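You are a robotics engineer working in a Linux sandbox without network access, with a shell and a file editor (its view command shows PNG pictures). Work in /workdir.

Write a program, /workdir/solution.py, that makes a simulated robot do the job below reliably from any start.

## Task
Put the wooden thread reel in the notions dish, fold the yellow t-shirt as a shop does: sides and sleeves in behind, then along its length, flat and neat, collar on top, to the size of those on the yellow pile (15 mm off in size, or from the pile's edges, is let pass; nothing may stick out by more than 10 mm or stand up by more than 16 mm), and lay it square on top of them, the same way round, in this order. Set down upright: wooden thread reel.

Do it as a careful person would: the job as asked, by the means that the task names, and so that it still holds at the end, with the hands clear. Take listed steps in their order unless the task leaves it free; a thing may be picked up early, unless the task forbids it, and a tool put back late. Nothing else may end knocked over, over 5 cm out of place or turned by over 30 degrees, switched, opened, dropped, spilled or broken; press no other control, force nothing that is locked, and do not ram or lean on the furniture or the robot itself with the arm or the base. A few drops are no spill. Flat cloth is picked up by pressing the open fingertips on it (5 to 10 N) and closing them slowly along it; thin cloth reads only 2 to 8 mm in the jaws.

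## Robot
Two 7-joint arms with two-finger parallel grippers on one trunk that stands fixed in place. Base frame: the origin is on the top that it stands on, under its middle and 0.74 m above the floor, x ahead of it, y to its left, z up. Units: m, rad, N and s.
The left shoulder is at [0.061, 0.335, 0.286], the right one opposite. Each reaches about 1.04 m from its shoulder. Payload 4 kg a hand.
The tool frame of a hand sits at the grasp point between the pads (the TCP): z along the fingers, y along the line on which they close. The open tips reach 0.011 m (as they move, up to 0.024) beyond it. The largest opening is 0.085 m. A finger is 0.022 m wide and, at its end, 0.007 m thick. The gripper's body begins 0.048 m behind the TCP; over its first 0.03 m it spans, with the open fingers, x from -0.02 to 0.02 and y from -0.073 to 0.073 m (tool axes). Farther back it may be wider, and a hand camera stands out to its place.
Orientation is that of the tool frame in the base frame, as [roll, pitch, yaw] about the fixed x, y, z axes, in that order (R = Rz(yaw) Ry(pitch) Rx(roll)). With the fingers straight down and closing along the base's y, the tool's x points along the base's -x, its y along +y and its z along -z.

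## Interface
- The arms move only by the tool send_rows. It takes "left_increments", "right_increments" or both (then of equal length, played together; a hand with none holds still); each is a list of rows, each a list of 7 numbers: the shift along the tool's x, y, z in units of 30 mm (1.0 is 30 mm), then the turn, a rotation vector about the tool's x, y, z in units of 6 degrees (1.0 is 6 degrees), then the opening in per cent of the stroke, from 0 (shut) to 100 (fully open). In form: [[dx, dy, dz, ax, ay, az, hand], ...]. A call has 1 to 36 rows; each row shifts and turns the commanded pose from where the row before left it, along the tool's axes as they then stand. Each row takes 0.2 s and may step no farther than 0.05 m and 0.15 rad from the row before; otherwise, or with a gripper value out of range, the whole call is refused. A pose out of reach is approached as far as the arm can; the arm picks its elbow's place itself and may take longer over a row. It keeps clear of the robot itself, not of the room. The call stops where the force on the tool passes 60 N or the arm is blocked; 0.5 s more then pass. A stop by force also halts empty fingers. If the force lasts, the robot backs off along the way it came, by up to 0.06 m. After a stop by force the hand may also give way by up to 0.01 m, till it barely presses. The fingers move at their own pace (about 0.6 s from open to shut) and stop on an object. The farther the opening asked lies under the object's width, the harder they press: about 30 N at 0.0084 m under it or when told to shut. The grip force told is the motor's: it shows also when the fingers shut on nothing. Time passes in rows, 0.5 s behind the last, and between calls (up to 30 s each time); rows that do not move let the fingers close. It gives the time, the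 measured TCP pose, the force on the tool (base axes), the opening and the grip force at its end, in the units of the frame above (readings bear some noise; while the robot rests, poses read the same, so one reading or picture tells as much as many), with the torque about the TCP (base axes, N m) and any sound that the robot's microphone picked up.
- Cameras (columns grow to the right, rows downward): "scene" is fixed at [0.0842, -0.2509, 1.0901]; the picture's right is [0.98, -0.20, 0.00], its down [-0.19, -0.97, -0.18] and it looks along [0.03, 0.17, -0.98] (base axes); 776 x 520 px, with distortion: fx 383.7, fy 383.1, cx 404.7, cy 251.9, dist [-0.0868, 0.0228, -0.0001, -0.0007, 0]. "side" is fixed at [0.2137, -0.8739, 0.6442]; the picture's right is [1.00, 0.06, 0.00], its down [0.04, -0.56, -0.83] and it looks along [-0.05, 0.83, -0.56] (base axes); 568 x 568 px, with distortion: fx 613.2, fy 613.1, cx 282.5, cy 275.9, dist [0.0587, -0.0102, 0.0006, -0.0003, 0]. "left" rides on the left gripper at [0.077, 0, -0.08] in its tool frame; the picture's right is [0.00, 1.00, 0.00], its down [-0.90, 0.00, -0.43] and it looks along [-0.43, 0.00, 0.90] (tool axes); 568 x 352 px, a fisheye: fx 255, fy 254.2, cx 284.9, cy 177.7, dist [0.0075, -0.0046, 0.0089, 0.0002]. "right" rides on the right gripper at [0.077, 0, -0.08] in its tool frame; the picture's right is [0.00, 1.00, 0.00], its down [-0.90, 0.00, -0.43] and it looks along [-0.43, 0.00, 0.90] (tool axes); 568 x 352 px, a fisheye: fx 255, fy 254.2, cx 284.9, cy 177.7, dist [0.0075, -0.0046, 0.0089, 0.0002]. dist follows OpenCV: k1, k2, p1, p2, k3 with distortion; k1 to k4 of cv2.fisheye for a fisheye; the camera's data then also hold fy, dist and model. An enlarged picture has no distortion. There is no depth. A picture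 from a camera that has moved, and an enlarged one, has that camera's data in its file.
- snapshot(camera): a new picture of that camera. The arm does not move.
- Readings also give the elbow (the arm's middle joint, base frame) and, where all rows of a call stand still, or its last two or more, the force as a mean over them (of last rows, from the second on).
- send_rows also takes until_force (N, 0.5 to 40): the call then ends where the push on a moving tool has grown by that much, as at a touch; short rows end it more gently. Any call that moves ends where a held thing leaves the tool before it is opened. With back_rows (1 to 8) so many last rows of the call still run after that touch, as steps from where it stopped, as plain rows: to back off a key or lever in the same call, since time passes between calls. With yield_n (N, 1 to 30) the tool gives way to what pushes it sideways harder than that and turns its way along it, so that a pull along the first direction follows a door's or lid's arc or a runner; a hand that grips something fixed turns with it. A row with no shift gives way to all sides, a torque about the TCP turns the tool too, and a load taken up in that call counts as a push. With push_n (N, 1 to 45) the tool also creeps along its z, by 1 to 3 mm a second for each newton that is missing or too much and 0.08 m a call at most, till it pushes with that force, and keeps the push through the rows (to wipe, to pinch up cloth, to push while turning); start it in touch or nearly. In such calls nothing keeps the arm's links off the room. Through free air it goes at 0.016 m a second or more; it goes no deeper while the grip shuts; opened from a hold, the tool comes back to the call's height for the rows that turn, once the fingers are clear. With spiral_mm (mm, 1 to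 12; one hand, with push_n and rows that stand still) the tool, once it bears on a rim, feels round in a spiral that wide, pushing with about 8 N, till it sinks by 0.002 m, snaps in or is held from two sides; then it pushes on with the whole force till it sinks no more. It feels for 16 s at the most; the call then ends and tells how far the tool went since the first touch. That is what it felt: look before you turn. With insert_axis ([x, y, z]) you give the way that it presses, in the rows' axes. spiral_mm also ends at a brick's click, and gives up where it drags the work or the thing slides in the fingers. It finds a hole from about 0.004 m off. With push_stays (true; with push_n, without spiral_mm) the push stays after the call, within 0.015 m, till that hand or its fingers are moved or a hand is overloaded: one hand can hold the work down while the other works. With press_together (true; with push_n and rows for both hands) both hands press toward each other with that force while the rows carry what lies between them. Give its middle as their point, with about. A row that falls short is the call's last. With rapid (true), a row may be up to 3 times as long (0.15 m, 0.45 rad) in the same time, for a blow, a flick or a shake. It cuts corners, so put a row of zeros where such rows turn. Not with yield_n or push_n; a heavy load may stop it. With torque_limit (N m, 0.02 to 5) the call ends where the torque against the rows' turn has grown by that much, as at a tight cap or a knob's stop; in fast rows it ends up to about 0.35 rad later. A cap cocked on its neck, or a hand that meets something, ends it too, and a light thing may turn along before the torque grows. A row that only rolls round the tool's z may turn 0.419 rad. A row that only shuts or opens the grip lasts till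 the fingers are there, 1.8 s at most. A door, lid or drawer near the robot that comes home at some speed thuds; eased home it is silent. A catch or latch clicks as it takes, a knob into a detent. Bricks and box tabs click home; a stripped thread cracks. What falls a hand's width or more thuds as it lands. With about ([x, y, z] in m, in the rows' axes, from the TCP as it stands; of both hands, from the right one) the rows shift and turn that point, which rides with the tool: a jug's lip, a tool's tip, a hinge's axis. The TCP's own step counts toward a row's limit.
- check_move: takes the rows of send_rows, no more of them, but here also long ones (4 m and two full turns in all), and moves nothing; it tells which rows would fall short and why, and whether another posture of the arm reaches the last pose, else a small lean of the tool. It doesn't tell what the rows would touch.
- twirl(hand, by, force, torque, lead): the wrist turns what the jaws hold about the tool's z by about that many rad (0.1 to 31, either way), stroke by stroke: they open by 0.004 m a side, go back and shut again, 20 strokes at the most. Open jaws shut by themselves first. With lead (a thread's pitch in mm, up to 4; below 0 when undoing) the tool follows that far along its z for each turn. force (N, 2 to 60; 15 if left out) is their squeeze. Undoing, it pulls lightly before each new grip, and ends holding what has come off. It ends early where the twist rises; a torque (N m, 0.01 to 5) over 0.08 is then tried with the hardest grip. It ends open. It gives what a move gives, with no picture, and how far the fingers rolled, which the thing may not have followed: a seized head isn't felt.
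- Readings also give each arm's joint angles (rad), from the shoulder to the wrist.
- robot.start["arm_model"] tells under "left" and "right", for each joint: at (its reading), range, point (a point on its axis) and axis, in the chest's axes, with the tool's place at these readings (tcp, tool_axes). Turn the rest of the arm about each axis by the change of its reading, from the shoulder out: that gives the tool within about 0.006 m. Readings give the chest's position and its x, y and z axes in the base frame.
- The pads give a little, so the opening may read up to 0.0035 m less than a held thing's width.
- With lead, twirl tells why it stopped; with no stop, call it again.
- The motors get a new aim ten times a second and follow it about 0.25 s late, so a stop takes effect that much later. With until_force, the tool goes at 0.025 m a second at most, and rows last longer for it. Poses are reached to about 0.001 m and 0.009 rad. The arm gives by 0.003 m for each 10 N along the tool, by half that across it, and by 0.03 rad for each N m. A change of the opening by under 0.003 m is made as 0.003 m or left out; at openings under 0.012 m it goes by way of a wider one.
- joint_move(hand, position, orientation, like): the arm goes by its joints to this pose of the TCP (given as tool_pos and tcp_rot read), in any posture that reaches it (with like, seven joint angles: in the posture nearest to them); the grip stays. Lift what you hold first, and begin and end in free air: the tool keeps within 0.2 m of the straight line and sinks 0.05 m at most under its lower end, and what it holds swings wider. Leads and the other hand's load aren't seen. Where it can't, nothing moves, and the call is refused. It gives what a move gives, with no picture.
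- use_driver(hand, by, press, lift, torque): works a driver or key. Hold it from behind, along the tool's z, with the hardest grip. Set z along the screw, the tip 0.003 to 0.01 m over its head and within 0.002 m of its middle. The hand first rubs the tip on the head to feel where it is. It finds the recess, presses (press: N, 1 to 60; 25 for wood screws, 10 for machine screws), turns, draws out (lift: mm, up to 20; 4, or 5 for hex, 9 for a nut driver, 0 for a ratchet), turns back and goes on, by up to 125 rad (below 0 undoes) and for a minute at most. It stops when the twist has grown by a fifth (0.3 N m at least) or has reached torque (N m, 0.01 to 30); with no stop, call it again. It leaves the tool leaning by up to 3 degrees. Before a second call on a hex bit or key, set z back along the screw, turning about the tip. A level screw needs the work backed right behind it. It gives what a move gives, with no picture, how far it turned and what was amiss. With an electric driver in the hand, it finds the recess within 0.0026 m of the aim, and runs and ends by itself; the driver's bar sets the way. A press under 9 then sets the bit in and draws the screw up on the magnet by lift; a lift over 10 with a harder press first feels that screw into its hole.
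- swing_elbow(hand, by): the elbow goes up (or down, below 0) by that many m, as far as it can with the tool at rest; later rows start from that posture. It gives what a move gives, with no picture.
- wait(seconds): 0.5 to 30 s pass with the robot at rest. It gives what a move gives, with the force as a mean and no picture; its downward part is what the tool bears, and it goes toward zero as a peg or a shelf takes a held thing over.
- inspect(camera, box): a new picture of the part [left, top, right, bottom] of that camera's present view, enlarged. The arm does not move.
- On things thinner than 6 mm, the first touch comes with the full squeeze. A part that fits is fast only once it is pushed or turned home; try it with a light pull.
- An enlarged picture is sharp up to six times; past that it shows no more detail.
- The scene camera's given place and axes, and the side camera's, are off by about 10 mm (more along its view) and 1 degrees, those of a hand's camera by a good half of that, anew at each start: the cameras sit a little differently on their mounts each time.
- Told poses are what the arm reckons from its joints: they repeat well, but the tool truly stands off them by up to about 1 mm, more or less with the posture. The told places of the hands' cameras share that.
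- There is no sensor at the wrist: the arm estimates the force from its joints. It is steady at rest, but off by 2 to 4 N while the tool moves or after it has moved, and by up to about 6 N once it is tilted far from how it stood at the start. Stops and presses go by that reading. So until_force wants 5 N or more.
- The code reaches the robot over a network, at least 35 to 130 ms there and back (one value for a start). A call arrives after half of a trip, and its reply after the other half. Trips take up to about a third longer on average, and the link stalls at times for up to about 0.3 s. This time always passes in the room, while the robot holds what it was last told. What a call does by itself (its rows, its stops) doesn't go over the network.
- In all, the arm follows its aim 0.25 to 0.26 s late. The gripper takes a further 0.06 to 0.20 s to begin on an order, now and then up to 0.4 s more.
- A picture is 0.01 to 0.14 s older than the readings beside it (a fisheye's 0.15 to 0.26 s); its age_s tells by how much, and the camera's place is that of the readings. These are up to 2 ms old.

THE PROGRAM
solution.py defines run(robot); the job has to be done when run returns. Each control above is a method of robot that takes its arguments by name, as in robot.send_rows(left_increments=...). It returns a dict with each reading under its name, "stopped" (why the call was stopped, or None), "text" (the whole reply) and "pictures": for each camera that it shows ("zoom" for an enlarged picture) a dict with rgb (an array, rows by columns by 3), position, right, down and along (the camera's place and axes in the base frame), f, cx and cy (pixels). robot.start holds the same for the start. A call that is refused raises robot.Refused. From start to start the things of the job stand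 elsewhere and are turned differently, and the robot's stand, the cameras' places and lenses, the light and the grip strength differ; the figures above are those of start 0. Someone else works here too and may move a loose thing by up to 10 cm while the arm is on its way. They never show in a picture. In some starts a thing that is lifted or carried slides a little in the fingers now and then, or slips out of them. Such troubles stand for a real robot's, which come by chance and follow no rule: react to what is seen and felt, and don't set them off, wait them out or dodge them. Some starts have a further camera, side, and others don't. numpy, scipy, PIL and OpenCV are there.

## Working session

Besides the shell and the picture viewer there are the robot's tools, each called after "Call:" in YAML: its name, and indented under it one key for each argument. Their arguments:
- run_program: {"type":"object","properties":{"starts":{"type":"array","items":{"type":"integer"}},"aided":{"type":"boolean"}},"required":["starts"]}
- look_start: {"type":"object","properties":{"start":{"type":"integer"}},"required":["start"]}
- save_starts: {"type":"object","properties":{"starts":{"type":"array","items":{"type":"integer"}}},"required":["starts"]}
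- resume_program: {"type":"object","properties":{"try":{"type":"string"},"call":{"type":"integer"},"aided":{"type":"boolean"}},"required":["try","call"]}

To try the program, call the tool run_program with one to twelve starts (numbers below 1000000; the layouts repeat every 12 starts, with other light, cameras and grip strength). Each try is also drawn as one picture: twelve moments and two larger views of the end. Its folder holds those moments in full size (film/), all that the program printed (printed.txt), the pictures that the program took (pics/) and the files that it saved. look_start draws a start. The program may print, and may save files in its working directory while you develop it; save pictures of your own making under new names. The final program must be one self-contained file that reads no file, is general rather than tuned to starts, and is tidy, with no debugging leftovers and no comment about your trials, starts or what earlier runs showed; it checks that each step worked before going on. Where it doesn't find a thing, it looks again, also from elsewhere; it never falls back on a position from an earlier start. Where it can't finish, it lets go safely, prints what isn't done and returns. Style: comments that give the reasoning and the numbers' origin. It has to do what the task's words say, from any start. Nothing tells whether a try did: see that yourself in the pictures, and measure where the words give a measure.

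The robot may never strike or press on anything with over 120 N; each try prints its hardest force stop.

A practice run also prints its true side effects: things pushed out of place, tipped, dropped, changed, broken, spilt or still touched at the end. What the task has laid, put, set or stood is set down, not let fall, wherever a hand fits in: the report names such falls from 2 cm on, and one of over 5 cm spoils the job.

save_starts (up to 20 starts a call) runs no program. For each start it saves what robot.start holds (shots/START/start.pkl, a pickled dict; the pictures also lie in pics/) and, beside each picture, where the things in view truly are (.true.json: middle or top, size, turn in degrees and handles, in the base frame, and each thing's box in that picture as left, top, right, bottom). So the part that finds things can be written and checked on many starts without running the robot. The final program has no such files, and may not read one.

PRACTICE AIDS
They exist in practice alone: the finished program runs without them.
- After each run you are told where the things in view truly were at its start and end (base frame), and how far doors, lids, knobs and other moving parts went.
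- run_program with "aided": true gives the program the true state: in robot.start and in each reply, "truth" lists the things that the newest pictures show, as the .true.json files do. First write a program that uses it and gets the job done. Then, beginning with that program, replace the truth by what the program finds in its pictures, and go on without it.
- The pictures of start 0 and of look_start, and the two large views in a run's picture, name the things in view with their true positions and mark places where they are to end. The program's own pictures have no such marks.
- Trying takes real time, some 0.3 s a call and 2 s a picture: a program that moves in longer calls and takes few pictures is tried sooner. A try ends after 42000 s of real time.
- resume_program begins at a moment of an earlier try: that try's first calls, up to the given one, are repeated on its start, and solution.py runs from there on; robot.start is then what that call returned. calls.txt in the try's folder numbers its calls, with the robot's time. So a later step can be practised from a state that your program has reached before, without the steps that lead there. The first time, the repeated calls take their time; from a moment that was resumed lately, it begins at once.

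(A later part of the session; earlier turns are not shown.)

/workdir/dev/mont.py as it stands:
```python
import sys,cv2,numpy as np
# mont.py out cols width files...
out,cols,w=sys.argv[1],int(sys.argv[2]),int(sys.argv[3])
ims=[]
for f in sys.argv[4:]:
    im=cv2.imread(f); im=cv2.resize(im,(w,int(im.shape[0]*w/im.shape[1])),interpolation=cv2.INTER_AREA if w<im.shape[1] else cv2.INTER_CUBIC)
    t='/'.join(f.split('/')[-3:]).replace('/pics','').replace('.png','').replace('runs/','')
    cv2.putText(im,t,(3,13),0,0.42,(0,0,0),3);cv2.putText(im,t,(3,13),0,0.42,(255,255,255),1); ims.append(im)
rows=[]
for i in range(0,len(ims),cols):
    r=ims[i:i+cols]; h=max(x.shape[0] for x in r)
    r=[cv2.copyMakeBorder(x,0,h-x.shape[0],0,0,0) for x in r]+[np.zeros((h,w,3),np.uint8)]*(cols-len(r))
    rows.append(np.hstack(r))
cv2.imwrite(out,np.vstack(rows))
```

```bash
cd /workdir; cat src/a_head.py src/b_motion.py src/c_vision.py
```

```text
import numpy as np
import cv2
from scipy.optimize import least_squares
from scipy.spatial.transform import Rotation

UP = np.array([0.0, 0.0, 1.0])


class GiveUp(Exception):
    """The job cannot be finished; the text says what is missing."""


def unit(v):
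    v = np.asarray(v, float)
    return v / max(np.linalg.norm(v), 1e-12)


def ray(angle):
    return np.array([np.cos(angle), np.sin(angle)])


def bearing(v):
    return float(np.arctan2(v[1], v[0]))


def wrap(angle, period=2 * np.pi):
    return (angle + period / 2) % period - period / 2


def at(xy, z):
    return np.array([xy[0], xy[1], z], float)


# --------------------------------------------------------------------------------------------
# Moving the arms
# --------------------------------------------------------------------------------------------

ROW_TIME, ROW_SHIFT, ROW_TURN, CALL_ROWS = 0.2, 0.045, 0.14, 36   # just inside send_rows' limits
STROKE = 0.085
TIPS = 0.0235       # the shut fingertips stand this far beyond the TCP; aims are for that point


def tip_reach(gap):
    """How far the fingertips stand beyond the TCP: they swing on 57 mm links, which gives the
    stated 11 mm when open and 24 mm when shut."""
    swing = gap / 2 / 0.0572 - 0.09
    return 0.011 + 0.0572 * (np.sqrt(1 - swing ** 2) - 0.758)


class Aim:
    """Where a hand is to go; what is left out stays as it is.

    heading: the side of the tool on which its camera sits (the jaws close across that way).
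    lean: how the fingertips lean out of the vertical, a level vector as long as the angle."""

    def __init__(self, pos=None, heading=None, gap=None, lean=None):
        self.pos, self.heading, self.gap, self.lean = pos, heading, gap, lean

    def after(self, old):
        return Aim(*[o if n is None else np.array(n, float) for n, o in (
            (self.pos, old.pos), (self.heading, old.heading), (self.gap, old.gap), (self.lean, old.lean))])

    def toward(self, new, f):
        return Aim(*[o + (n - o) * f for n, o in (
            (new.pos, self.pos), (new.heading, self.heading), (new.gap, self.gap), (new.lean, self.lean))])


class Hand:
    """One arm, kept with its elbow up in the upright plane through shoulder and wrist."""

    def __init__(self, name, start):
        self.name, self.side = name, 1 if name == "left" else -1
        self.shoulder = np.array([0.06, 0.335 * self.side, 0.286])
        self.upper, self.fore, self.wrist = 0.421, 0.314, 0.309 + TIPS
        self.aim = None                 # the last Aim in full
        self.pos = self.rot = None      # the pose that the next row starts from

    def fold(self, pos, along):
        """Joints 2, 4 and 6 and the wrist's bearing, for tool axes `along` (n x 3)."""
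        w = pos - self.wrist * along - self.shoulder
        out, span = np.hypot(w[:, 0], w[:, 1]), np.linalg.norm(w, axis=1)
        a, b = self.upper, self.fore
        d = np.clip(span, a - b + 1e-3, a + b - 1e-3)
        q4 = np.pi - np.arccos((a * a + b * b - d * d) / (2 * a * b))
        q2 = np.arctan2(out, w[:, 2]) - np.arccos((a * a + d * d - b * b) / (2 * a * d))
        az = np.arctan2(w[:, 1], w[:, 0])
        s = np.sin(q2 + q4)
        forearm = np.stack([s * np.cos(az), s * np.sin(az), np.cos(q2 + q4)], 1)
        q6 = np.arccos(np.clip((forearm * along).sum(1), -1, 1))
        return q2, q4, q6, az, span

    def strain(self, pos, leans):
        """How far (m) each lean leaves the arm outside its range: the elbow (2.53 rad at most) needs
        the wrist 0.26 m off, the arm ends at 0.735 m, and the wrist bends by 2.04 rad at most."""
        angle = np.linalg.norm(leans, axis=1)
        along = np.column_stack([leans * np.sinc(angle / np.pi)[:, None], -np.cos(angle)])
        _, _, q6, _, span = self.fold(pos, along)
        return np.maximum.reduce([0.26 - span, span - 0.715, (q6 - 1.92) * 0.3, 0 * span])

    def rotation(self, aim):
        """The tool's axes for an aim, leaning toward or from the shoulder no more than it has to."""
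        extra = np.radians(np.arange(-50.0, 80.0, 0.25))
        leans = aim.lean + extra[:, None] * unit((aim.pos - self.shoulder)[:2])
        lx, ly = leans[np.argmin(self.strain(aim.pos, leans) * 1e3 + np.abs(extra))]
        c, s = ray(aim.heading)
        return Rotation.from_rotvec([ly, -lx, 0]).as_matrix() @ np.array([[c, s, 0], [s, -c, 0], [0, 0, -1]])

    def level_grip(self, pos, heading):
        """An aim whose jaws close level, so that both fingertips bear: it may lean only along its
        heading, which therefore swerves where the reach asks for it."""
        angles = np.radians(np.arange(-40.0, 40.5, 1.0))
        best = None
        for swerve in np.radians(np.arange(-90, 90, 5)):
            leans = angles[:, None] * ray(heading + swerve)
            cost = self.strain(pos, leans) * 1e3 + np.abs(angles) + 2 * abs(swerve)
            if best is None or cost.min() < best[0]:
                best = cost.min(), Aim(pos, heading + swerve, None, leans[cost.argmin()])
        return best[1]

    def posture(self, aim):
        rot = self.rotation(aim)
        q2, q4, q6, az, _ = (float(v[0]) for v in self.fold(aim.pos, rot[None, :, 2]))
        return [-self.side * az, q2, 0.0, q4, 0.0, q6, -self.side * float(wrap(aim.heading - az))]

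    def heading_for(self, pos, closing):
        """Of the two headings that close the jaws along this bearing, the one farther from the
        last joint's stop (which lies where the camera faces the arm's own base)."""
        az = bearing(pos[:2] - self.shoulder[:2])
        return az + wrap(closing + np.pi / 2 - az, np.pi)


class Arms:
    def __init__(self, robot):
        self.robot, self.reply = robot, robot.start
        self.left, self.right = Hand("left", robot.start), Hand("right", robot.start)
        for hand in (self.left, self.right):
            hand.pos, hand.rot = self.measured(hand)
            hand.aim = Aim(hand.pos, bearing(hand.rot[:, 0]), self.gap(hand), np.zeros(2))

    def measured(self, hand):
        """Where the fingertips are, and the tool's axes."""
        rot = Rotation.from_euler("xyz", self.reply[hand.name + "_tcp_rot"]).as_matrix()
        return np.array(self.reply[hand.name + "_tool_pos"], float) + TIPS * rot[:, 2], rot

    def gap(self, hand):
        return float(np.clip(self.reply[hand.name + "_finger_gap"], 0, STROKE))

    def force(self, hand):
        return np.array(self.reply[hand.name + "_force"], float)

    def jump(self, hand, aim):
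        """Go to an aim by the joints, into the standard posture."""
        aim = aim.after(hand.aim)
        rot = hand.rotation(aim)
        self.reply = self.robot.joint_move(
            hand=hand.name, position=[float(v) for v in aim.pos - TIPS * rot[:, 2]], like=hand.posture(aim),
            orientation=[float(v) for v in Rotation.from_matrix(rot).as_euler("xyz")])
        hand.pos, hand.rot = self.measured(hand)
        hand.aim = aim
        LOG.reply(self, 'jump', [hand])  #DEV

    def go(self, *legs, **options):
        """Play legs one after another. A leg is a dict of hands and their aims, with "speed"
        (m/s) or "time" (s) if it is to be slower than the rows allow. True if all hands arrived."""
        hands = [h for h in (self.left, self.right) if any(h in leg for leg in legs)]
        aims = {h: h.aim for h in hands}
        poses = {h: (h.pos, h.rot) for h in hands}
        rows = {h: [] for h in hands}
        for leg in legs:
            ends = {h: leg.get(h, Aim()).after(aims[h]) for h in hands}
            longest = max(np.linalg.norm(ends[h].pos - aims[h].pos) for h in hands)
            step = min(ROW_SHIFT, leg.get("speed", 1.0) * ROW_TIME)
            count = max(1, int(np.ceil(longest / step - 1e-6)), round(leg.get("time", 0) / ROW_TIME))
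            for i in range(1, count + 1):
                mids = {h: aims[h].toward(ends[h], i / count) for h in hands}
                turns = {h: Rotation.from_matrix(poses[h][1].T @ h.rotation(mids[h])).as_rotvec() for h in hands}
                shifts = {h: mids[h].pos - poses[h][0] for h in hands}
                parts = int(np.ceil(max(max(np.linalg.norm(turns[h]) / ROW_TURN,
                                            np.linalg.norm(shifts[h]) / (ROW_SHIFT + 0.001), 1) for h in hands)))
                for h in hands:
                    pos, rot = poses[h]
                    for _ in range(parts):
                        turned = rot @ Rotation.from_rotvec(turns[h] / parts).as_matrix()
                        shift = shifts[h] / parts - TIPS * (turned[:, 2] - rot[:, 2])
                        rows[h].append([float(v) for v in (*(rot.T @ shift / 0.03),
                                                           *(turns[h] / parts / np.radians(6)),
                                                           np.clip(mids[h].gap / STROKE * 100, 0, 100))])
                        rot = turned
                    poses[h] = mids[h].pos, rot
            aims = ends
        total = len(rows[hands[0]])
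        for first in range(0, total, CALL_ROWS):
            self.reply = self.robot.send_rows(
                **{h.name + "_increments": rows[h][first:first + CALL_ROWS] for h in hands}, **options)
            if self.reply["stopped"]:
                break
        arrived = not self.reply["stopped"]
        for h in hands:
            h.aim, (h.pos, h.rot) = aims[h], poses[h]
            pos, rot = self.measured(h)
            # Pressed on something, the tool stands off its order by 0.3 mm for each newton.
            push = self.force(h) @ rot[:, 2]
            order = pos - rot[:, 2] * push * 0.0003 if push < -4 else pos
            off = np.linalg.norm(order - h.pos)
            arrived &= off < 0.012
            if off > 0.002 or Rotation.from_matrix(rot.T @ h.rot).magnitude() > 0.02 or options:
                h.pos, h.rot = order, rot
                h.aim = Aim(order).after(h.aim)
        LOG.reply(self, f'go {total} rows {options} arrived={arrived}', hands)  #DEV
        return arrived


# --------------------------------------------------------------------------------------------
# Seeing
# --------------------------------------------------------------------------------------------

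class Picture:
    """A camera's picture with its geometry."""

    def __init__(self, data):
        self.rgb = np.ascontiguousarray(data["rgb"])
        self.place = np.array(data["position"], float)
        self.axes = np.array([data["right"], data["down"], data["along"]], float)
        self.focal = np.array([data["f"], data.get("fy", data["f"])], float)
        self.centre = np.array([data["cx"], data["cy"]], float)
        self.dist, self.fisheye = data.get("dist"), data.get("model") == "fisheye"

    def project(self, points):
        c = (np.asarray(points, float) - self.place) @ self.axes.T
        xy = c[..., :2] / np.maximum(c[..., 2:], 1e-4)
        if self.dist is not None:
            k, r2 = self.dist, (xy ** 2).sum(-1, keepdims=True)
            if self.fisheye:
                r = np.sqrt(r2) + 1e-12
                t = np.arctan(r)
                t2 = t * t
                xy = xy * t * (1 + t2 * (k[0] + t2 * (k[1] + t2 * (k[2] + t2 * k[3])))) / r
            else:
                r2 = np.minimum(r2, 3.0)
                tangential = np.array([k[3], k[2]])
                xy = xy * (1 + r2 * (k[0] + r2 * (k[1] + r2 * k[4])) + 2 * (xy @ tangential)[..., None]) + r2 * tangential
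        return xy * self.focal + self.centre

    def rays(self, pixels):
        xy = (np.asarray(pixels, float).reshape(-1, 1, 2) - self.centre) / self.focal
        if self.dist is not None:
            undo = cv2.fisheye.undistortPoints if self.fisheye else cv2.undistortPoints
            xy = undo(xy, np.eye(3), np.array(self.dist, float))
        d = np.column_stack([xy.reshape(-1, 2), np.ones(len(xy))]) @ self.axes
        return d / np.linalg.norm(d, axis=1, keepdims=True)

    def on_level(self, pixels, z):
        d = self.rays(pixels)
        return (self.place + d * ((z - self.place[2]) / d[:, 2:]))[:, :2]


class Plan:
    """A picture laid out on a level plane: rows run along x, columns along y."""

    def __init__(self, picture, low, high, z, res):
        self.low, self.res, self.z, self.picture = np.array(low, float), res, z, picture
        self.x, self.y = np.meshgrid(np.arange(low[0], high[0], res), np.arange(low[1], high[1], res), indexing="ij")
        self.map = picture.project(np.stack([self.x, self.y, np.full_like(self.x, z)], -1)).astype(np.float32)
        self.rgb = self.warp(picture.rgb)

    def warp(self, image):
        return cv2.remap(image, self.map[..., 0], self.map[..., 1], cv2.INTER_LINEAR)

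    def points(self, mask):
        return np.column_stack([self.x[mask], self.y[mask]])

    def pixel(self, xy):
        """Column and row of base points."""
        return ((np.asarray(xy)[..., :2] - self.low) / self.res)[..., ::-1]


def yellowness(rgb):
    """log(green / blue): it hardly changes with shade. Wood gives 0.3 to 0.45, the cloth twice that."""
    smooth = cv2.GaussianBlur(rgb.astype(np.float32), (0, 0), 0.7)
    return np.log((smooth[..., 1] + 6) / (smooth[..., 2] + 6))


def cloth_level(plan):
    """The yellowness half way between the table's and the cloth's in this picture."""
    values = yellowness(plan.rgb)[(plan.x > 0.06) & (plan.x < 0.40) & (plan.rgb[..., 0] > 70)]
    values = values[values > 0.15]
    level = 0.58
    for _ in range(4):
        wood, cloth = values[values < level], values[values >= level]
        if min(len(wood), len(cloth)) < 200:
            break
        level = (np.median(wood) + np.median(cloth)) / 2
    return level


def filled(mask):
    outlines, _ = cv2.findContours(mask.astype(np.uint8), cv2.RETR_EXTERNAL, cv2.CHAIN_APPROX_NONE)
    return cv2.drawContours(np.zeros(mask.shape, np.uint8), outlines, -1, 1, -1) > 0


def largest(mask):
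    count, labels, stats, _ = cv2.connectedComponentsWithStats(mask.astype(np.uint8))
    return labels == 1 + np.argmax(stats[1:, 4]) if count > 1 else np.zeros(mask.shape, bool)


def disc(radius):
    return cv2.getStructuringElement(cv2.MORPH_ELLIPSE, (2 * radius + 1, 2 * radius + 1))
```

```bash
cd /workdir; cat src/d_shirt.py src/z_log.py dev/build.sh dev/x_common.py dev/x_fold.py
```

```text
# --------------------------------------------------------------------------------------------
# The shirt's shape
# --------------------------------------------------------------------------------------------

# Half the outline of the shirt when it lies open (m): across from its middle, and up from the
# top of the collar. Neck, collar's end, shoulder, the sleeve's two corners, armpit, hem.
HALF_SHIRT = np.array([(0.0, -0.018), (0.03, -0.014), (0.052, 0.0), (0.127, -0.042), (0.228, -0.105),
                       (0.187, -0.175), (0.140, -0.160), (0.137, -0.390)])
SHIRT = np.vstack([HALF_SHIRT, HALF_SHIRT[:0:-1] * [-1, 1]])
SHIRT_MIDDLE = np.array([0.0, -0.19])


def left_of(v):
    return np.array([-v[1], v[0]])


def outside_by(polygon, points):
    """The distance of points from a polygon's outline, below zero inside."""
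    a, edge = polygon, np.roll(polygon, -1, 0) - polygon
    d = points[:, None] - a
    f = np.clip((d * edge).sum(-1) / (edge ** 2).sum(-1), 0, 1)
    distance = np.linalg.norm(d - f[..., None] * edge, axis=-1).min(1)
    spans = (d[..., 1] >= 0) != (d[..., 1] >= edge[:, 1])
    crossed = spans & ((d[..., 0] * edge[:, 1] - d[..., 1] * edge[:, 0]) * edge[:, 1] < 0)
    return np.where(crossed.sum(1) % 2 == 1, -distance, distance)


class Lie:
    """How the shirt lies, if it is open but for one straight fold: the place of the collar's top,
    the bearing from hem to collar, and the fold's line (its inward normal and offset)."""

    def __init__(self, values):
        self.values = np.array(values, float)
        self.origin, self.up = self.values[:2], ray(self.values[2])
        self.across = -left_of(self.up)
        self.normal, self.offset = ray(self.values[3]), self.values[4]
        self.match = 0.0

    def spread(self, own):
        """Where points of the shirt would lie without the fold."""
        return self.origin + np.asarray(own, float) @ np.array([self.across, self.up])

    def own(self, points):
        return (points - self.origin) @ np.array([self.across, self.up]).T

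    def depth(self, points):
        return points @ self.normal - self.offset

    def mirrored(self, points):
        return points - 2 * self.depth(points)[..., None] * self.normal

    def place(self, own):
        points = self.spread(own)
        return np.where(self.depth(points)[..., None] < 0, self.mirrored(points), points)

    def layers(self, points):
        """How far points lie outside the open part and outside the part folded over."""
        return outside_by(SHIRT, self.own(points)), outside_by(SHIRT, self.own(self.mirrored(points)))

    def outside(self, points):
        return np.maximum(np.minimum(*self.layers(points)), -self.depth(points))


def rough_lies(points, normal, offset):
    """The best pose on a 6 mm raster for a given fold line, by trying every turn and shift."""
    res, wide, deep = 0.006, 160, 84
    along = -left_of(normal)
    start = points.mean(0) @ along - wide / 2 * res
    cells = np.floor(np.column_stack([points @ along - start, points @ normal - offset]) / res).astype(int)
    seen = np.zeros((deep, wide), np.float32)
    seen[np.clip(cells[:, 1], 0, deep - 1), np.clip(cells[:, 0], 0, wide - 1)] = 1
    spectrum, area, best = np.fft.rfft(seen), seen.sum(), []
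    for turn in np.radians(np.arange(0, 360, 6)):
        up = ray(turn)
        corners = (SHIRT - SHIRT_MIDDLE) @ np.array([-left_of(up), up]) / res + [wide / 2 - 0.5, deep + 41.5]
        shape = cv2.fillPoly(np.zeros((2 * deep + 42, wide), np.uint8), [np.round(corners * 16).astype(np.int32)], 1, shift=4)
        shape = cv2.erode(shape, np.ones((2, 2), np.uint8)) > 0      # fillPoly draws half a cell too wide
        depths = np.arange(0, 42, 2)
        folded = np.array([shape[deep + 42 - k:2 * deep + 42 - k] | shape[42 - k:deep + 42 - k][::-1] for k in depths], np.float32)
        common = np.fft.irfft((np.conj(np.fft.rfft(folded)) * spectrum).sum(1), wide)
        match = common / (area + folded.sum((1, 2))[:, None] - common)
        k, shift = np.unravel_index(match.argmax(), match.shape)
        middle = along * (start + (shift + wide / 2) % wide * res) + normal * (offset + depths[k] * res)
        up = along * up[0] + normal * up[1]
        best.append((match.max(), [*(middle - up * SHIRT_MIDDLE[1]), bearing(up), bearing(normal), offset]))
    peaks = [b for i, b in enumerate(best) if b[0] >= max(best[i - 1][0], best[(i + 1) % len(best)][0])]
    return sorted(peaks, key=lambda b: -b[0])[:3]


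def fit_lie(view):
    """The once folded shirt that covers the cloth in a view best. A fold shows as a long straight
    side of the outline's hull."""
    hull = cv2.approxPolyDP(cv2.convexHull(view.cloth.astype(np.float32)), 0.008, True)[:, 0].astype(float)
    sides = np.roll(hull, -1, 0) - hull
    guesses = []
    for i in np.argsort(-np.linalg.norm(sides, axis=1))[:2]:
        normal = left_of(unit(sides[i]))
        normal *= np.sign((view.cloth.mean(0) - hull[i]) @ normal)
        guesses += rough_lies(view.cloth, normal, hull[i] @ normal)
    lies = []
    for _, guess in sorted(guesses, key=lambda g: -g[0])[:4]:
        lie = Lie(least_squares(lambda v: Lie(v).outside(view.outline), guess, loss="soft_l1", f_scale=0.003,
                                x_scale=[1, 1, 5, 5, 1], max_nfev=30).x)
        lie.match = view.overlap(lie.outside)
        lies.append(lie)
    return max(lies, key=lambda lie: lie.match)

import time as _t
class _Log:
    def __init__(s): s.t0=_t.time(); s.n=0; s.f=None
    def w(s,*a):
        with open('log.txt','a') as f: print(*a,file=f)
    def reply(s,A,what,hands):
        r=A.reply; s.w(f"[{r['clock']:.1f} r{_t.time()-s.t0:.0f}] {what} {r['stopped'] or ''}")
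        for l in r['text'].split('\n'):
            if l.strip() and not l.startswith(('clock','left_','right_','chest','left joints allow','right joints allow')): s.w('    >>',l[:300])
        for h in hands:
            n=h.name; s.w(f"    {n[0].upper()} {np.round(r[n+'_tool_pos'],3).tolist()} F{r[n+'_force']} gap {r[n+'_finger_gap']*1000:.1f} gf {r[n+'_grasp_force']} q{np.round(r[n+'_joint angles'],2).tolist()}")
    def truth(s,r,name='yellow t-shirt'):
        for t in (r.get('truth') or []):
            if t.get('name')==name: return t
    def img(s,name,im):
        s.n+=1; cv2.imwrite(f'd{s.n:02d}_{name}.jpg',np.ascontiguousarray(im[:,:,::-1]) if im.ndim==3 else im,[1,92])
LOG=_Log()
#!/bin/bash
# build.sh experiment.py : library parts + log + experiment -> solution.py
cd /workdir; cat src/[a-y]_*.py src/z_log.py "$@" > solution.py; python3 -m py_compile solution.py && echo built

def show(plan, mask=None, marks=(), name='plan', polys=()):
    im=plan.rgb.copy()
    if mask is not None:
        c,_=cv2.findContours(mask.astype(np.uint8),cv2.RETR_LIST,cv2.CHAIN_APPROX_NONE); cv2.drawContours(im,c,-1,(0,90,255),1)
    for p in polys: cv2.polylines(im,[np.round(plan.pixel(p)).astype(np.int32)],True,(255,0,255),1)
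    for p,col in marks: cv2.circle(im,tuple(int(round(v)) for v in plan.pixel(p)),4,col,1)
    LOG.img(name,im[::-1,::-1])
COLS=[(255,0,0),(255,0,255),(0,160,0),(0,255,255)]
class X:
    def __init__(s,robot):
        s.robot=robot; s.A=Arms(robot); s.L,s.R=s.A.left,s.A.right
        p=LOG.truth(robot.start,'folded yellow t-shirt'); s.pile=None
        if p: s.pile=(np.array(p['centre'][:2]),np.radians(p['yaw']))
    def snap(s,cam):
        r=s.robot.snapshot(camera=cam); s.t=LOG.truth(r) or getattr(s,'t',None)
        p=LOG.truth(r,'folded yellow t-shirt')
        if p: s.pile=(np.array(p['centre'][:2]),np.radians(p['yaw']))
        if s.t: LOG.w('    T',s.t['own_corners'],'neck',s.t['neck'],'open',s.t['lies_open'],'top',s.t['top_z'])
        return Picture(r['pictures'][cam])
    def look(s,hand,z=0.005,res=0.002):
        pic=s.snap(hand.name); plan=Plan(pic,(-0.04,-0.70),(0.52,0.04),z,res)
        lev=cloth_level(plan); m=(yellowness(pic.rgb)>lev).astype(np.uint8)
        c,a=s.pile; u,v=ray(a),ray(a+np.pi/2)
        box=[at(c+u*i*0.103+v*j*0.113,h) for i in np.linspace(-1,1,5) for j in np.linspace(-1,1,5) for h in (0,0.043)]
        cv2.fillConvexPoly(m,cv2.convexHull(np.round(pic.project(box)).astype(np.int32)),0)
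        m=plan.warp(m*255)>127
        m=filled(largest(cv2.morphologyEx(m.astype(np.uint8),cv2.MORPH_OPEN,disc(1))))
        return plan,m
    def marks(s):
        return [(p,c) for p,c in zip(s.t['own_corners'],COLS)]+[(s.t['neck'],(0,0,0))] if s.t else []
    def near(s,hand):
        p=s.A.measured(hand)[0]; d=np.linalg.norm(np.array(s.t['own_corners']+[s.t['neck']])-p,axis=1)
        return ['h0','h1','s2','s3','nk'][d.argmin()]+f':{d.min()*1000:.0f}'
    def pinch(s,aims,gap=0.045,push=7,over=0.09,z=0.0):
        A=s.A
        def low(a,dz):
            lam=np.linalg.norm(a.lean); return at(a.pos,z+dz+(tip_reach(gap)-TIPS)*np.cos(lam)+0.011*np.sin(lam))
        A.go({h:Aim(at(a.pos,z+over),a.heading,gap,a.lean) for h,a in aims.items()},
             {h:Aim(low(a,0.02)) for h,a in aims.items()},
             {**{h:Aim(low(a,0.002)) for h,a in aims.items()},'speed':0.05})
        A.go({**{h:Aim(h.aim.pos+[0.0002,0,0]) for h in aims},'time':0.4},{**{h:Aim(h.aim.pos+[-0.0004,0,0],gap=0) for h in aims},'time':1.0},{**{h:Aim(h.aim.pos+[0.0002,0,0]) for h in aims},'time':0.4},push_n=push)
    def park(s):
        s.A.go({h:Aim(at(h.aim.pos,max(0.12,h.aim.pos[2]))) for h in (s.L,s.R)},{s.L:Aim((0.40,0.12,0.26),0.0,None,(0,0)),s.R:Aim((0.30,-0.31,0.34),0.0,STROKE,(0,0))})
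def corner_near(plan,m,p,r=0.035):
    P=plan.points(m); p=np.array(p[:2]); out=unit(p-P[np.linalg.norm(P-p,axis=1)<0.07].mean(0))
    N=P[np.linalg.norm(P-p,axis=1)<r]; e=N[(N@out).argmax()]
    out=unit(e-P[np.linalg.norm(P-e,axis=1)<0.04].mean(0))
    return e,out
def tip_of(plan,m,d,depth=0.03):
    P=plan.points(m); a=P@d; e=P[a.argmax()]
    N=P[np.linalg.norm(P-e,axis=1)<0.05]; out=unit(e-N.mean(0))
    return e-out*0.016,bearing(out)

class V:
    def __init__(s,x,z=0.005,res=0.002,hand=None):
        s.plan,s.m=pl,m=x.look(hand or x.R,z,res)
        s.cloth=pl.points(m); edge=m&~(cv2.erode(m.astype(np.uint8),disc(1))>0); s.outline=pl.points(edge&(pl.x<0.41))[::3]
    def overlap(s,f):
        P=np.column_stack([s.plan.x[::3,::3].ravel(),s.plan.y[::3,::3].ravel()]); a=(f(P)<0)&(P[:,0]<0.41); b=s.m[::3,::3].ravel()&(P[:,0]<0.41)
        return (a&b).sum()/(a|b).sum()
    def edge(s,p,n,w=0.008):
        Q=s.cloth[np.abs((s.cloth-p)@left_of(n))<w]; return p+n*((Q-p)@n).max()
DENSE=np.vstack([np.linspace(a,b,20) for a,b in zip(SHIRT,np.roll(SHIRT,-1,0))])
W=(255,255,255)
def side(x): x.robot.inspect(camera='side',box=[60,160,460,560])
def pile_low(x):
    c,a=x.pile; return min((c+ray(a)*i*0.097+ray(a+np.pi/2)*j*0.107)[1] for i in (-1,1) for j in (-1,1))
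def crease_lay(x,v,lie):
    A,L,R=x.A,x.L,x.R
    gs=v.edge(lie.spread((0.09,-0.06)),lie.up)-lie.up*0.02
    gh=v.edge(lie.spread((0.09,-0.33)),-lie.up)+lie.up*0.014
    show(v.plan,v.m,[(gs,W),(gh,W)],'crease',[lie.place(DENSE)])
    hd=bearing(-lie.up); aL,aR=L.level_grip(at(gs,0),hd),R.level_grip(at(gh,0),hd)
    x.pinch({L:aL,R:aR},0.04); LOG.w('gaps',A.gap(L),A.gap(R),'span',np.linalg.norm(gs-gh))
    span=0.338; yl=min(pile_low(x)-0.08,-0.11); up=ray(np.radians(100)); n=-left_of(up)
    eL=np.array([0.125,-0.33])+up*(yl+0.33)/up[1]; eR=eL-up*span
    A.go({L:Aim(at(gs,0.04)),R:Aim(at(gh,0.04))},{L:Aim((0.47,yl,0.27),-np.pi/2,None,(0,0)),R:Aim((0.47,yl-span,0.27),-np.pi/2,None,(0,0))},
         {L:Aim((0.48,yl,0.09)),R:Aim((0.48,yl-span,0.09))})
    side(x)
    A.go({L:Aim(at(eL+n*0.16,0.04)),R:Aim(at(eR+n*0.16,0.04)),'speed':0.2},{L:Aim(at(eL,0.012),bearing(-up)),R:Aim(at(eR,0.012),bearing(-up)),'speed':0.15})
    A.go({L:Aim(at(eL-n*0.003,0.012),gap=0.03),R:Aim(at(eR-n*0.003,0.012),gap=0.03),'time':0.6},{L:Aim(at(eL-n*0.02,0.02)),R:Aim(at(eR-n*0.02,0.02)),'time':0.4})
    x.park()
def edge_fold(x,v,lie):
    A,L,R=x.A,x.L,x.R
    n=lie.normal; up=left_of(n); bite=0.022; gap=0.036
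    ps=v.edge(lie.spread((0.15,-0.145)),n,0.004)-n*bite
    corner=v.cloth[(v.cloth@unit(n-up)).argmax()]; ph=v.edge(corner+up*0.018-n*0.03,n,0.004)-n*bite
    show(v.plan,v.m,[(ps,W),(ph,W)],'edge',[lie.place(DENSE)])
    near={h:v.edge(p,-n,0.02) for h,p in ((L,ps),(R,ph))}
    root={h:(p-near[h])@n-0.172 for h,p in ((L,ps),(R,ph))}; LOG.w('root',list(root.values()))
    x.pinch({h:h.level_grip(at(p+n*gap/2,0),bearing(-up)) for h,p in ((L,ps),(R,ph))},gap); LOG.w('gaps',A.gap(L),A.gap(R))
    d=(ps-ph)@up+0.004; n=np.array([1.0,0]); yl=min(pile_low(x)-0.03,-0.07)-0.145
    ends={L:np.array([0.39+root[L],yl]),R:np.array([0.39+root[R],yl-d])}
    legs=[{h:Aim(at(h.aim.pos,0.015)) for h in ends},{**{h:Aim(at(ends[h],0.015),-np.pi/2) for h in ends},'speed':0.12}]
    for th in np.radians([30,60,90,120,150,180]):
        legs.append({**{h:Aim(at(ends[h]+n*(root[h]-0.003)*(np.cos(th)-1),0.014+0.7*root[h]*np.sin(th))) for h in ends},'speed':0.15})
    A.go(*legs); side(x)
    A.go({**{h:Aim(h.aim.pos-at(n*0.004,0),gap=0.025) for h in ends},'time':0.6},{**{h:Aim(h.aim.pos-at(n*0.035,0)) for h in ends},'speed':0.08},{h:Aim(h.aim.pos-at(n*0.035,-0.06)) for h in ends})
    x.park()
```

```bash
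cd /workdir; cat dev/e8.py dev/e9.py dev/e4.py dev/e5.py dev/see.sh dev/top.py dev/dryr.py; cat runs/012_start9/log.txt | cut -c1-250; ls runs/012_start9 runs/011_start9
```

```text
def run(robot):
    x=X(robot); A,L,R=x.A,x.L,x.R
    for k in range(2):
        v=V(x); lie=fit_lie(v); LOG.w('lie',lie.match,lie.values); side(x)
        crease_lay(x,v,lie)
    v=V(x); lie=fit_lie(v); LOG.w('lie',lie.match,lie.values); side(x)
    edge_fold(x,v,lie)
    v=V(x,0.01,0.001); show(v.plan,v.m,[],'strip'); side(x)
    print(x.t['top_z'])
def run(robot):
    x=X(robot); A,L,R=x.A,x.L,x.R
    v=V(x,0.008,0.001); n=np.array([0,1.0]); bite=0.024; gap=0.038
    xs={L:0.238,R:0.373}; hem=v.edge(np.array([0.305,-0.3]),-n,0.05)[1]
    p={h:v.edge(np.array([xs[h],-0.2]),n,0.004)-n*bite for h in xs}
    show(v.plan,v.m,[(q,W) for q in p.values()],'collar')
    A.go({L:Aim((0.24,-0.02,0.2),-np.pi/2),R:Aim((0.40,-0.2,0.2))},{L:Aim((0.238,-0.08,0.12),-np.pi,gap,(0.15,0))})
    x.pinch({L:Aim(at(p[L]+n*gap/2,0),-np.pi,None,np.array([0.15,0])),R:Aim(at(p[R]+n*gap/2,0),0.0,None,np.array([-0.15,0]))},gap); LOG.w('gaps',A.gap(L),A.gap(R))
    length=p[L][1]-hem; crease=pile_low(x)-0.03; hem2=crease-0.18; top=hem2+length-0.02
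    def both(y,z,speed=0.15,**k): return {L:Aim((xs[L],y,z),**k),R:Aim((xs[R],y,z),**k),'speed':speed}
    A.go(both(p[L][1],0.03),both(crease-0.02,0.085),both(top,0.085)); side(x)
    A.go(both(top-0.05,0.125),both(top-0.15,0.12)); side(x)
    leg=both(hem2+0.10,0.075); leg[L].lean=(0.1,-0.35); leg[R].lean=(-0.15,-0.35)
    A.go(leg); side(x)
    A.go(both(hem2+0.025,0.028)); side(x); x.snap('left'); x.snap('right')
    A.go({**both(hem2+0.021,0.028,gap=0.025),'time':0.6},both(hem2-0.005,0.026,0.08),both(hem2-0.005,0.09))
    A.go({L:Aim((0.26,-0.05,0.2),-np.pi/2)}); x.park()
    v=V(x,0.02,0.001); show(v.plan,v.m,x.marks(),'packet'); side(x)
    print(x.t['top_z'],x.t['corners'])

def run(robot):
    x=X(robot); A,L,R=x.A,x.L,x.R
    VIEW=Aim((0.33,-0.33,0.33),0.0,STROKE,(0,0))
    A.jump(L,Aim((0.42,0.15,0.28),0.0))
    A.jump(R,VIEW)
    out=[]
    plan,m=x.look(R,0.015); P=plan.points(m); c=P.mean(0); Q=P[P[:,0]>0.2]
    d=unit(Q[np.linalg.norm(Q-c,axis=1).argmax()]-c)
    for k in range(3):
        g,b=tip_of(plan,m,d); show(plan,m,x.marks()+[(g,(255,255,255))],f'pick{k}')
        x.pinch({R:(g,b+np.pi/2,None)})
        top=0.44 if k==0 else 0.55
        A.go({R:Aim(at(g,0.08))},{R:Aim((0.32,-0.12,top),0.0)})
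        x.snap('left'); out.append(x.near(R)+f' g{A.gap(R)*1000:.1f}')
        A.go({R:Aim((0.31,-0.60,0.06))})
        if k<2:
            A.go({R:Aim((0.31,-0.60,0.05),gap=0.04),'time':0.4},{R:Aim((0.31,-0.60,0.07),gap=0.06),'time':0.4},{R:VIEW})
            plan,m=x.look(R); d=np.array([0,1.0])
    A.go({L:Aim((0.33,-0.12,0.28),0.0)})
    plan,m=x.look(L); g,b=tip_of(plan,m,d); show(plan,m,x.marks()+[(g,(255,255,255))],'pickL')
    x.pinch({L:(g,b+np.pi/2,None)})
    span=np.linalg.norm(g-R.aim.pos[:2]); c=-0.33
    A.go({L:Aim((0.40,c+span/2,0.25),-np.pi/2),R:Aim((0.40,c-span/2,0.25),-np.pi/2)},{L:Aim((0.47,c+span/2,0.28)),R:Aim((0.47,c-span/2,0.28))})
    A.go({L:Aim((0.47,c+span/2+0.05,0.28)),R:Aim((0.47,c-span/2-0.05,0.28))},until_force=5)
    x.snap('scene'); x.snap('side'); sp=np.linalg.norm(L.aim.pos-R.aim.pos); out.append('L '+x.near(L)+f' g{A.gap(L)*1000:.1f} span {span:.3f} {sp:.3f}')
    sp-=0.02; c=-0.345
    A.go({L:Aim((0.47,c+sp/2,0.12)),R:Aim((0.47,c-sp/2,0.12))},{L:Aim((0.11,c+sp/2,0.05)),R:Aim((0.15,c-sp/2,0.05)),'speed':0.2})
    A.go({L:Aim(L.aim.pos-[0,0,0.01],gap=0.04),R:Aim(R.aim.pos-[0,0,0.01],gap=0.04),'time':0.6},{L:Aim(L.aim.pos+[0,0,0.06]),R:Aim(R.aim.pos+[0,0,0.06])},{L:Aim((0.42,0.1,0.28),0.0),R:VIEW})
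    plan,m=x.look(R); show(plan,m,x.marks(),'laid'); x.snap('scene')
    print(out,x.t['lies_open'])

def run(robot):
    x=X(robot); A,L,R=x.A,x.L,x.R
    plan,m=x.look(R); T=x.t['own_corners']
    es,os_=corner_near(plan,m,T[2]); eh,oh=corner_near(plan,m,T[1])
    gs,gh=es-0.02*os_,eh-0.02*oh
    show(plan,m,[(gs,(255,255,255)),(gh,(255,255,255))],'side')
    turn=wrap(np.radians(107)-bearing(gs-gh))
    aL,aR=L.level_grip(at(gs,0),bearing(os_),turn),R.level_grip(at(gh,0),bearing(oh),turn)
    A.go({R:Aim(at(gh,0.15),aR.heading,0.045,aR.lean),L:Aim((0.42,-0.1,0.2))})
    x.pinch({L:aL,R:aR}); d=np.linalg.norm(gs-gh); LOG.w('span',d)
    dy=0.275; yl=-0.175
    A.go({L:Aim(at(gs,0.08)),R:Aim(at(gh,0.06))},
         {L:Aim((0.45,-0.27,0.28),aL.heading+turn/2,None,(0,0)),R:Aim((0.33,-0.52,0.20),aR.heading+turn/2,None,(0,0))},
         {L:Aim((0.49,yl,0.36),aL.heading+turn),R:Aim((0.49,yl-dy,0.27),aR.heading+turn)})
    x.snap('side'); x.snap('left')
    A.go({L:Aim((0.47,yl,0.16)),R:Aim((0.47,yl-dy,0.07))},
         {L:Aim((0.07,yl,0.03),lean=(-0.3,0)),R:Aim((0.16,yl-dy,0.025)),'speed':0.2})
    A.go({L:Aim((0.06,yl,0.015),gap=0.04),R:Aim((0.15,yl-dy,0.015),gap=0.04),'time':0.6},{L:Aim((0.04,yl,0.04)),R:Aim((0.13,yl-dy,0.04))})
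    x.park()
    plan,m=x.look(R); show(plan,m,x.marks(),'laid'); x.snap('scene'); x.snap('side')
    print(x.t)
#!/bin/bash
# see.sh [run] [cols] [width] [glob of pics]: log and pictures of the newest (or given) run
cd /workdir; r=runs/${1:-$(ls runs | tail -1)}; [ "$1" = "-" ] && r=runs/$(ls runs | tail -1)
grep -v '^    [TLR] ' $r/log.txt | cut -c1-130; tail -1 $r/calls.txt
python3 dev/mont.py pics/a.png ${2:-3} ${3:-560} $(ls $r/d*.jpg) $(ls $r/pics/*_${4:-zoom}.png)
# top.py run [index of right/left pic] [x0 y0 x1 y1] [z]
exec(open('/workdir/dev/off.py').read())
run=sys.argv[1]; f=sys.argv[2] if len(sys.argv)>2 else '-1'
f=pics(run,'right')[int(f)] if f.lstrip('-').isdigit() else f'/workdir/runs/{run}/pics/{f}.png'
b=[float(v) for v in sys.argv[3:7]] or [0.04,-0.54,0.44,-0.06]; z=float(sys.argv[7]) if len(sys.argv)>7 else 0.008
pl=Plan(pic(f),b[:2],b[2:],z,0.0006)
save('a.png',[grid(pl,pl.rgb)],1)
"""Dry run from the end state of a try: dryr.py RUN"""
import sys,re,glob,os,tempfile,importlib.util,numpy as np
sys.path.insert(0,'/workdir/dev'); from dry import *
run=sys.argv[1]; st=int(run.split('start')[1])%12
f=Fake(st,sorted(glob.glob(f'/workdir/runs/{run}/pics/*_right.png'))[-1][:-4])
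log=open(f'/workdir/runs/{run}/log.txt').read().split('\n')
T=[l for l in log if l.startswith('    T ')]
if T:
    m=re.match(r'\s+T (\[\[.*\]\]) neck (\[.*?\])',T[-1])
    for t in f.r['truth']:
        if t['name']=='yellow t-shirt': t['own_corners']=eval(m[1]); t['neck']=eval(m[2])
for h,c in (('left','L'),('right','R')):
    l=[l for l in log if l.startswith(f'    {c} [')][-1]
    f.r[h+'_tool_pos']=f.start[h+'_tool_pos']=eval(l[6:l.index(']')+1]); f.r[h+'_tcp_rot']=f.start[h+'_tcp_rot']=[np.pi,0,0]
spec=importlib.util.spec_from_file_location('sol','/workdir/solution.py'); m=importlib.util.module_from_spec(spec); spec.loader.exec_module(m)
os.chdir('/tmp'); os.system('rm -rf /tmp/dry; mkdir /tmp/dry'); os.chdir('/tmp/dry'); m.run(f); os.system("cut -c1-70 log.txt | grep -c . ")
    T [[0.327, -0.465, 0.013], [0.273, -0.467, 0.018], [0.365, -0.174, 0.009], [0.263, -0.171, 0.027]] neck [0.317, -0.099, 0.002] open 0.5 top 0.033
[205.9 r380] go 27 rows {} arrived=True 
    L [0.235, -0.08, 0.144] F[-0.8, 1.3, 1.4] gap 37.6 gf 0.0 q[0.96, 0.53, -0.43, 1.8, 0.47, 0.87, 1.49]
    R [0.399, -0.2, 0.223] F[0.7, 0.2, -1.9] gap 85.2 gf 0.1 q[-0.32, 0.35, -0.89, 1.87, 0.31, 1.07, -0.69]
[208.1 r386] go 8 rows {} arrived=True 
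    L [0.236, -0.106, 0.027] F[-1.7, -0.1, 1.4] gap 37.6 gf 0.0 q[1.09, 0.77, -0.28, 1.82, 0.61, 0.62, 1.34]
    R [0.375, -0.099, 0.027] F[-0.2, 0.5, 3.5] gap 37.9 gf 0.3 q[0.15, 0.82, -0.64, 1.9, 0.55, 0.74, -1.08]
[221.0 r481] go 9 rows {'push_n': 7} arrived=True 
    L [0.236, -0.109, 0.027] F[-2.0, -0.7, 6.8] gap 2.9 gf 30.0 q[1.09, 0.77, -0.29, 1.82, 0.61, 0.61, 1.34]
    R [0.375, -0.1, 0.028] F[-1.0, -2.5, 9.2] gap 0.0 gf 12.5 q[0.15, 0.82, -0.63, 1.9, 0.54, 0.73, -1.09]
gaps 0.0029 0.0
[223.9 r503] go 11 rows {} arrived=True 
    L [0.233, 0.095, 0.108] F[-1.1, -0.4, -0.8] gap 2.9 gf 29.8 q[0.75, 0.32, -0.4, 2.34, 0.55, 0.51, 1.52]
    R [0.377, 0.094, 0.109] F[-0.8, -0.2, 1.2] gap 0.0 gf 12.7 q[0.51, 0.89, -0.68, 1.35, 0.43, 1.15, -1.2]
[225.9 r519] go 7 rows {} arrived=True 
    L [0.235, -0.058, 0.143] F[-1.2, 2.5, -1.8] gap 2.9 gf 29.4 q[0.94, 0.49, -0.43, 1.87, 0.47, 0.84, 1.5]
    R [0.377, -0.056, 0.144] F[0.4, -0.4, -0.9] gap 0.0 gf 12.6 q[0.16, 0.66, -0.76, 1.72, 0.37, 1.05, -1.03]
[227.3 r531] go 3 rows {} arrived=True 
    L [0.236, -0.126, 0.097] F[-2.7, 0.5, -1.7] gap 2.9 gf 29.6 q[0.89, 0.56, -0.39, 2.04, 0.69, 0.26, 1.31]
    R [0.378, -0.125, 0.097] F[0.2, -0.5, 0.2] gap 0.0 gf 12.6 q[0.33, 0.76, -0.59, 1.7, 0.54, 1.22, -1.16]
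[229.2 r545] go 3 rows {} arrived=True 
    L [0.236, -0.201, 0.05] F[-0.4, 1.0, -0.7] gap 2.9 gf 29.3 q[1.03, 0.75, -0.3, 1.84, 0.72, 0.27, 1.25]
    R [0.378, -0.199, 0.05] F[1.1, -1.5, 0.4] gap 0.0 gf 12.1 q[0.23, 0.78, -0.52, 1.89, 0.63, 1.02, -1.14]
    T [[0.262, -0.254, 0.012], [0.201, -0.25, 0.018], [0.322, -0.129, 0.044], [0.278, -0.11, 0.006]] neck [0.242, -0.156, 0.025] open 0.28 top 0.069
    T [[0.262, -0.254, 0.012], [0.201, -0.25, 0.018], [0.322, -0.129, 0.044], [0.278, -0.11, 0.006]] neck [0.242, -0.156, 0.025] open 0.28 top 0.069
[231.7 r562] go 8 rows {} arrived=True 
    L [0.235, -0.231, 0.112] F[-2.0, 0.6, -0.9] gap 25.2 gf 0.1 q[0.96, 0.71, -0.47, 1.69, 0.63, 0.51, 1.36]
    R [0.377, -0.229, 0.112] F[0.9, -0.8, 0.9] gap 25.2 gf 0.0 q[0.12, 0.63, -0.57, 1.9, 0.56, 1.12, -1.02]
[235.2 r565] go 15 rows {} arrived=True 
    L [0.258, -0.043, 0.222] F[-2.2, -0.4, -2.5] gap 25.2 gf 0.0 q[0.68, 0.18, -0.37, 2.06, -0.04, 0.56, 0.56]
[238.5 r567] go 13 rows {} arrived=True 
    L [0.4, 0.119, 0.284] F[-2.2, -0.6, -1.3] gap 25.2 gf 0.1 q[0.56, 0.25, 0.01, 1.65, -0.0, 1.25, -0.55]
    R [0.3, -0.309, 0.363] F[0.2, 0.2, -0.1] gap 85.2 gf 0.0 q[-0.54, -0.19, -0.48, 1.82, -0.09, 1.49, 0.07]
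    T [[0.262, -0.254, 0.013], [0.2, -0.25, 0.018], [0.324, -0.127, 0.043], [0.278, -0.11, 0.005]] neck [0.245, -0.158, 0.028] open 0.29 top 0.067
runs/011_start9:
calls.txt
d01_crease.jpg
d02_crease.jpg
d03_edge.jpg
d04_strip.jpg
film
film.png
log.txt
pics
printed.txt
solution.py

runs/012_start9:
calls.txt
d01_collar.jpg
d02_packet.jpg
film
film.png
log.txt
pics
printed.txt
solution.py
```

View /workdir/start0/pics/000_scene.png

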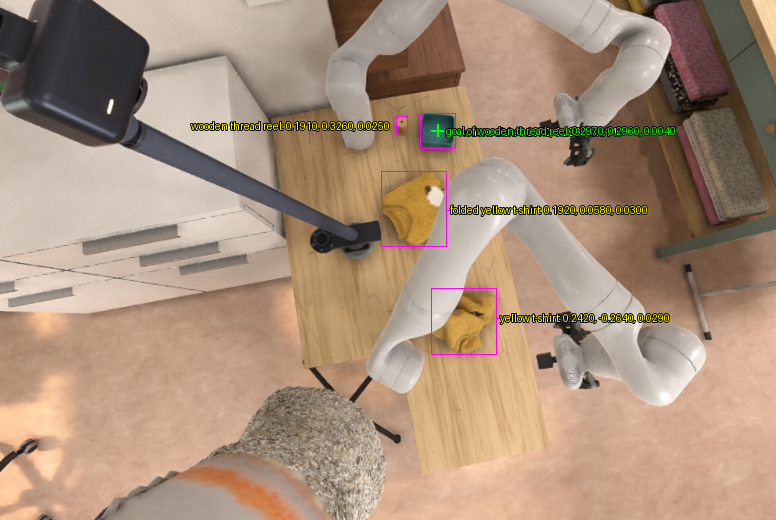

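```bash
cd /workdir; python3 dev/mont.py pics/a.png 3 560 runs/012_start9/d01_collar.jpg runs/012_start9/d02_packet.jpg $(ls runs/012_start9/pics/*_zoom.png | tail -5) $(ls runs/012_start9/pics/*_left.png | tail -1); cat dev/off.py dev/dry.py
```

```text
"""Offline access to the library parts."""
import glob,json,sys,os
exec(''.join(open(f).read() for f in sorted(glob.glob('/workdir/src/[a-y]_*.py'))+['/workdir/src/z_log.py']))
def raw(f):
    f=f.replace('.png',''); p=json.load(open(f+'.json')); p['rgb']=cv2.imread(f+'.png')[:,:,::-1].copy(); return p
def pic(f): return Picture(raw(f))
def pics(run,cam='*'): return sorted(f for f in glob.glob(f'/workdir/runs/{run}/pics/*_{cam}.png') if '/000_' not in f)
def grid(plan,im,step=0.05):
    im=np.ascontiguousarray(im[::-1,::-1]); H,W=im.shape[:2]
    for x in np.arange(np.ceil(plan.x.min()/step),plan.x.max()/step)*step:
        for y in np.arange(np.ceil(plan.y.min()/step),plan.y.max()/step)*step:
            c,r=plan.pixel([x,y]); cv2.drawMarker(im,(int(round(W-1-c)),int(round(H-1-r))),(0,0,255),0,5,1)
            if abs(y-np.ceil(plan.y.min()/step)*step)<1e-6: cv2.putText(im,f'{x:.2f}',(W-32,int(H-1-r)),0,0.35,(0,0,255),1)
            if abs(x-np.ceil(plan.x.min()/step)*step)<1e-6: cv2.putText(im,f'{y:.2f}',(int(W-1-c)-15,H-3),0,0.35,(0,0,255),1)
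    return im
def save(name,ims,cols=3):
    h=max(i.shape[0] for i in ims); w=max(i.shape[1] for i in ims)
    ims=[cv2.copyMakeBorder(np.ascontiguousarray(i),0,h-i.shape[0],0,w-i.shape[1],0) for i in ims]
    ims+=[np.zeros_like(ims[0])]*(-len(ims)%cols)
    cv2.imwrite('/workdir/pics/'+name,np.vstack([np.hstack(ims[i:i+cols]) for i in range(0,len(ims),cols)])[:,:,::-1])
"""Dry run of solution.py against a fake robot: ideal motion, fixed pictures. Catches coding errors and row limits."""
import sys,pickle,numpy as np,os,importlib.util,json,tempfile
sys.path.insert(0,'/workdir/dev')
from cam import load
from scipy.spatial.transform import Rotation as Rot
class Fake:
    class Refused(Exception): pass
    def __init__(s,start=0,pic='/workdir/runs/004_start0/pics/006_left'):
        s.start=pickle.load(open(f'/workdir/shots/{start}/start.pkl','rb')); s.r=dict(s.start); s.pic=load(pic)
        s.start['truth']=s.r['truth']=json.load(open(f'/workdir/shots/{start}/pics/000_scene.true.json'))['things']
    def send_rows(s,left_increments=None,right_increments=None,**k):
        s.r=dict(s.r)
        for h,rows in (('left',left_increments),('right',right_increments)):
            if not rows: continue
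            json.dumps(rows); assert len(rows)<=36
            p=np.array(s.r[h+'_tool_pos']); R=Rot.from_euler('xyz',s.r[h+'_tcp_rot'])
            for r in rows:
                r=np.array(r); assert np.linalg.norm(r[:3])*0.03<=(0.15 if k.get('rapid') else 0.05) and np.linalg.norm(r[3:6])*np.radians(6)<=0.15 and 0<=r[6]<=100,r
                p=p+R.apply(r[:3]*0.03); R=R*Rot.from_rotvec(r[3:6]*np.radians(6))
            s.r[h+'_tool_pos']=p.tolist(); s.r[h+'_tcp_rot']=R.as_euler('xyz').tolist(); s.r[h+'_finger_gap']=max(r[6]*0.00085,0.004); n=len(rows)
        s.r['clock']+=n*0.2+0.6; return s.r
    def joint_move(s,hand,position,orientation,like):
        json.dumps([position,orientation,like]); s.r=dict(s.r); s.r[hand+'_tool_pos']=position; s.r[hand+'_tcp_rot']=orientation; s.r[hand+'_joint angles']=like; return s.r
    def snapshot(s,camera): return {**s.r,'pictures':{camera:s.pic}}
    def inspect(s,camera,box): return {**s.r,'pictures':{'zoom':s.pic}}
    def wait(s,seconds): return s.r
if __name__=='__main__':
    spec=importlib.util.spec_from_file_location('sol','/workdir/solution.py'); m=importlib.util.module_from_spec(spec); spec.loader.exec_module(m)
    os.chdir(tempfile.mkdtemp()); m.run(Fake(*([0,sys.argv[1]] if len(sys.argv)>1 else []))); os.system("grep '^\\[' log.txt | cut -c1-80")
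```

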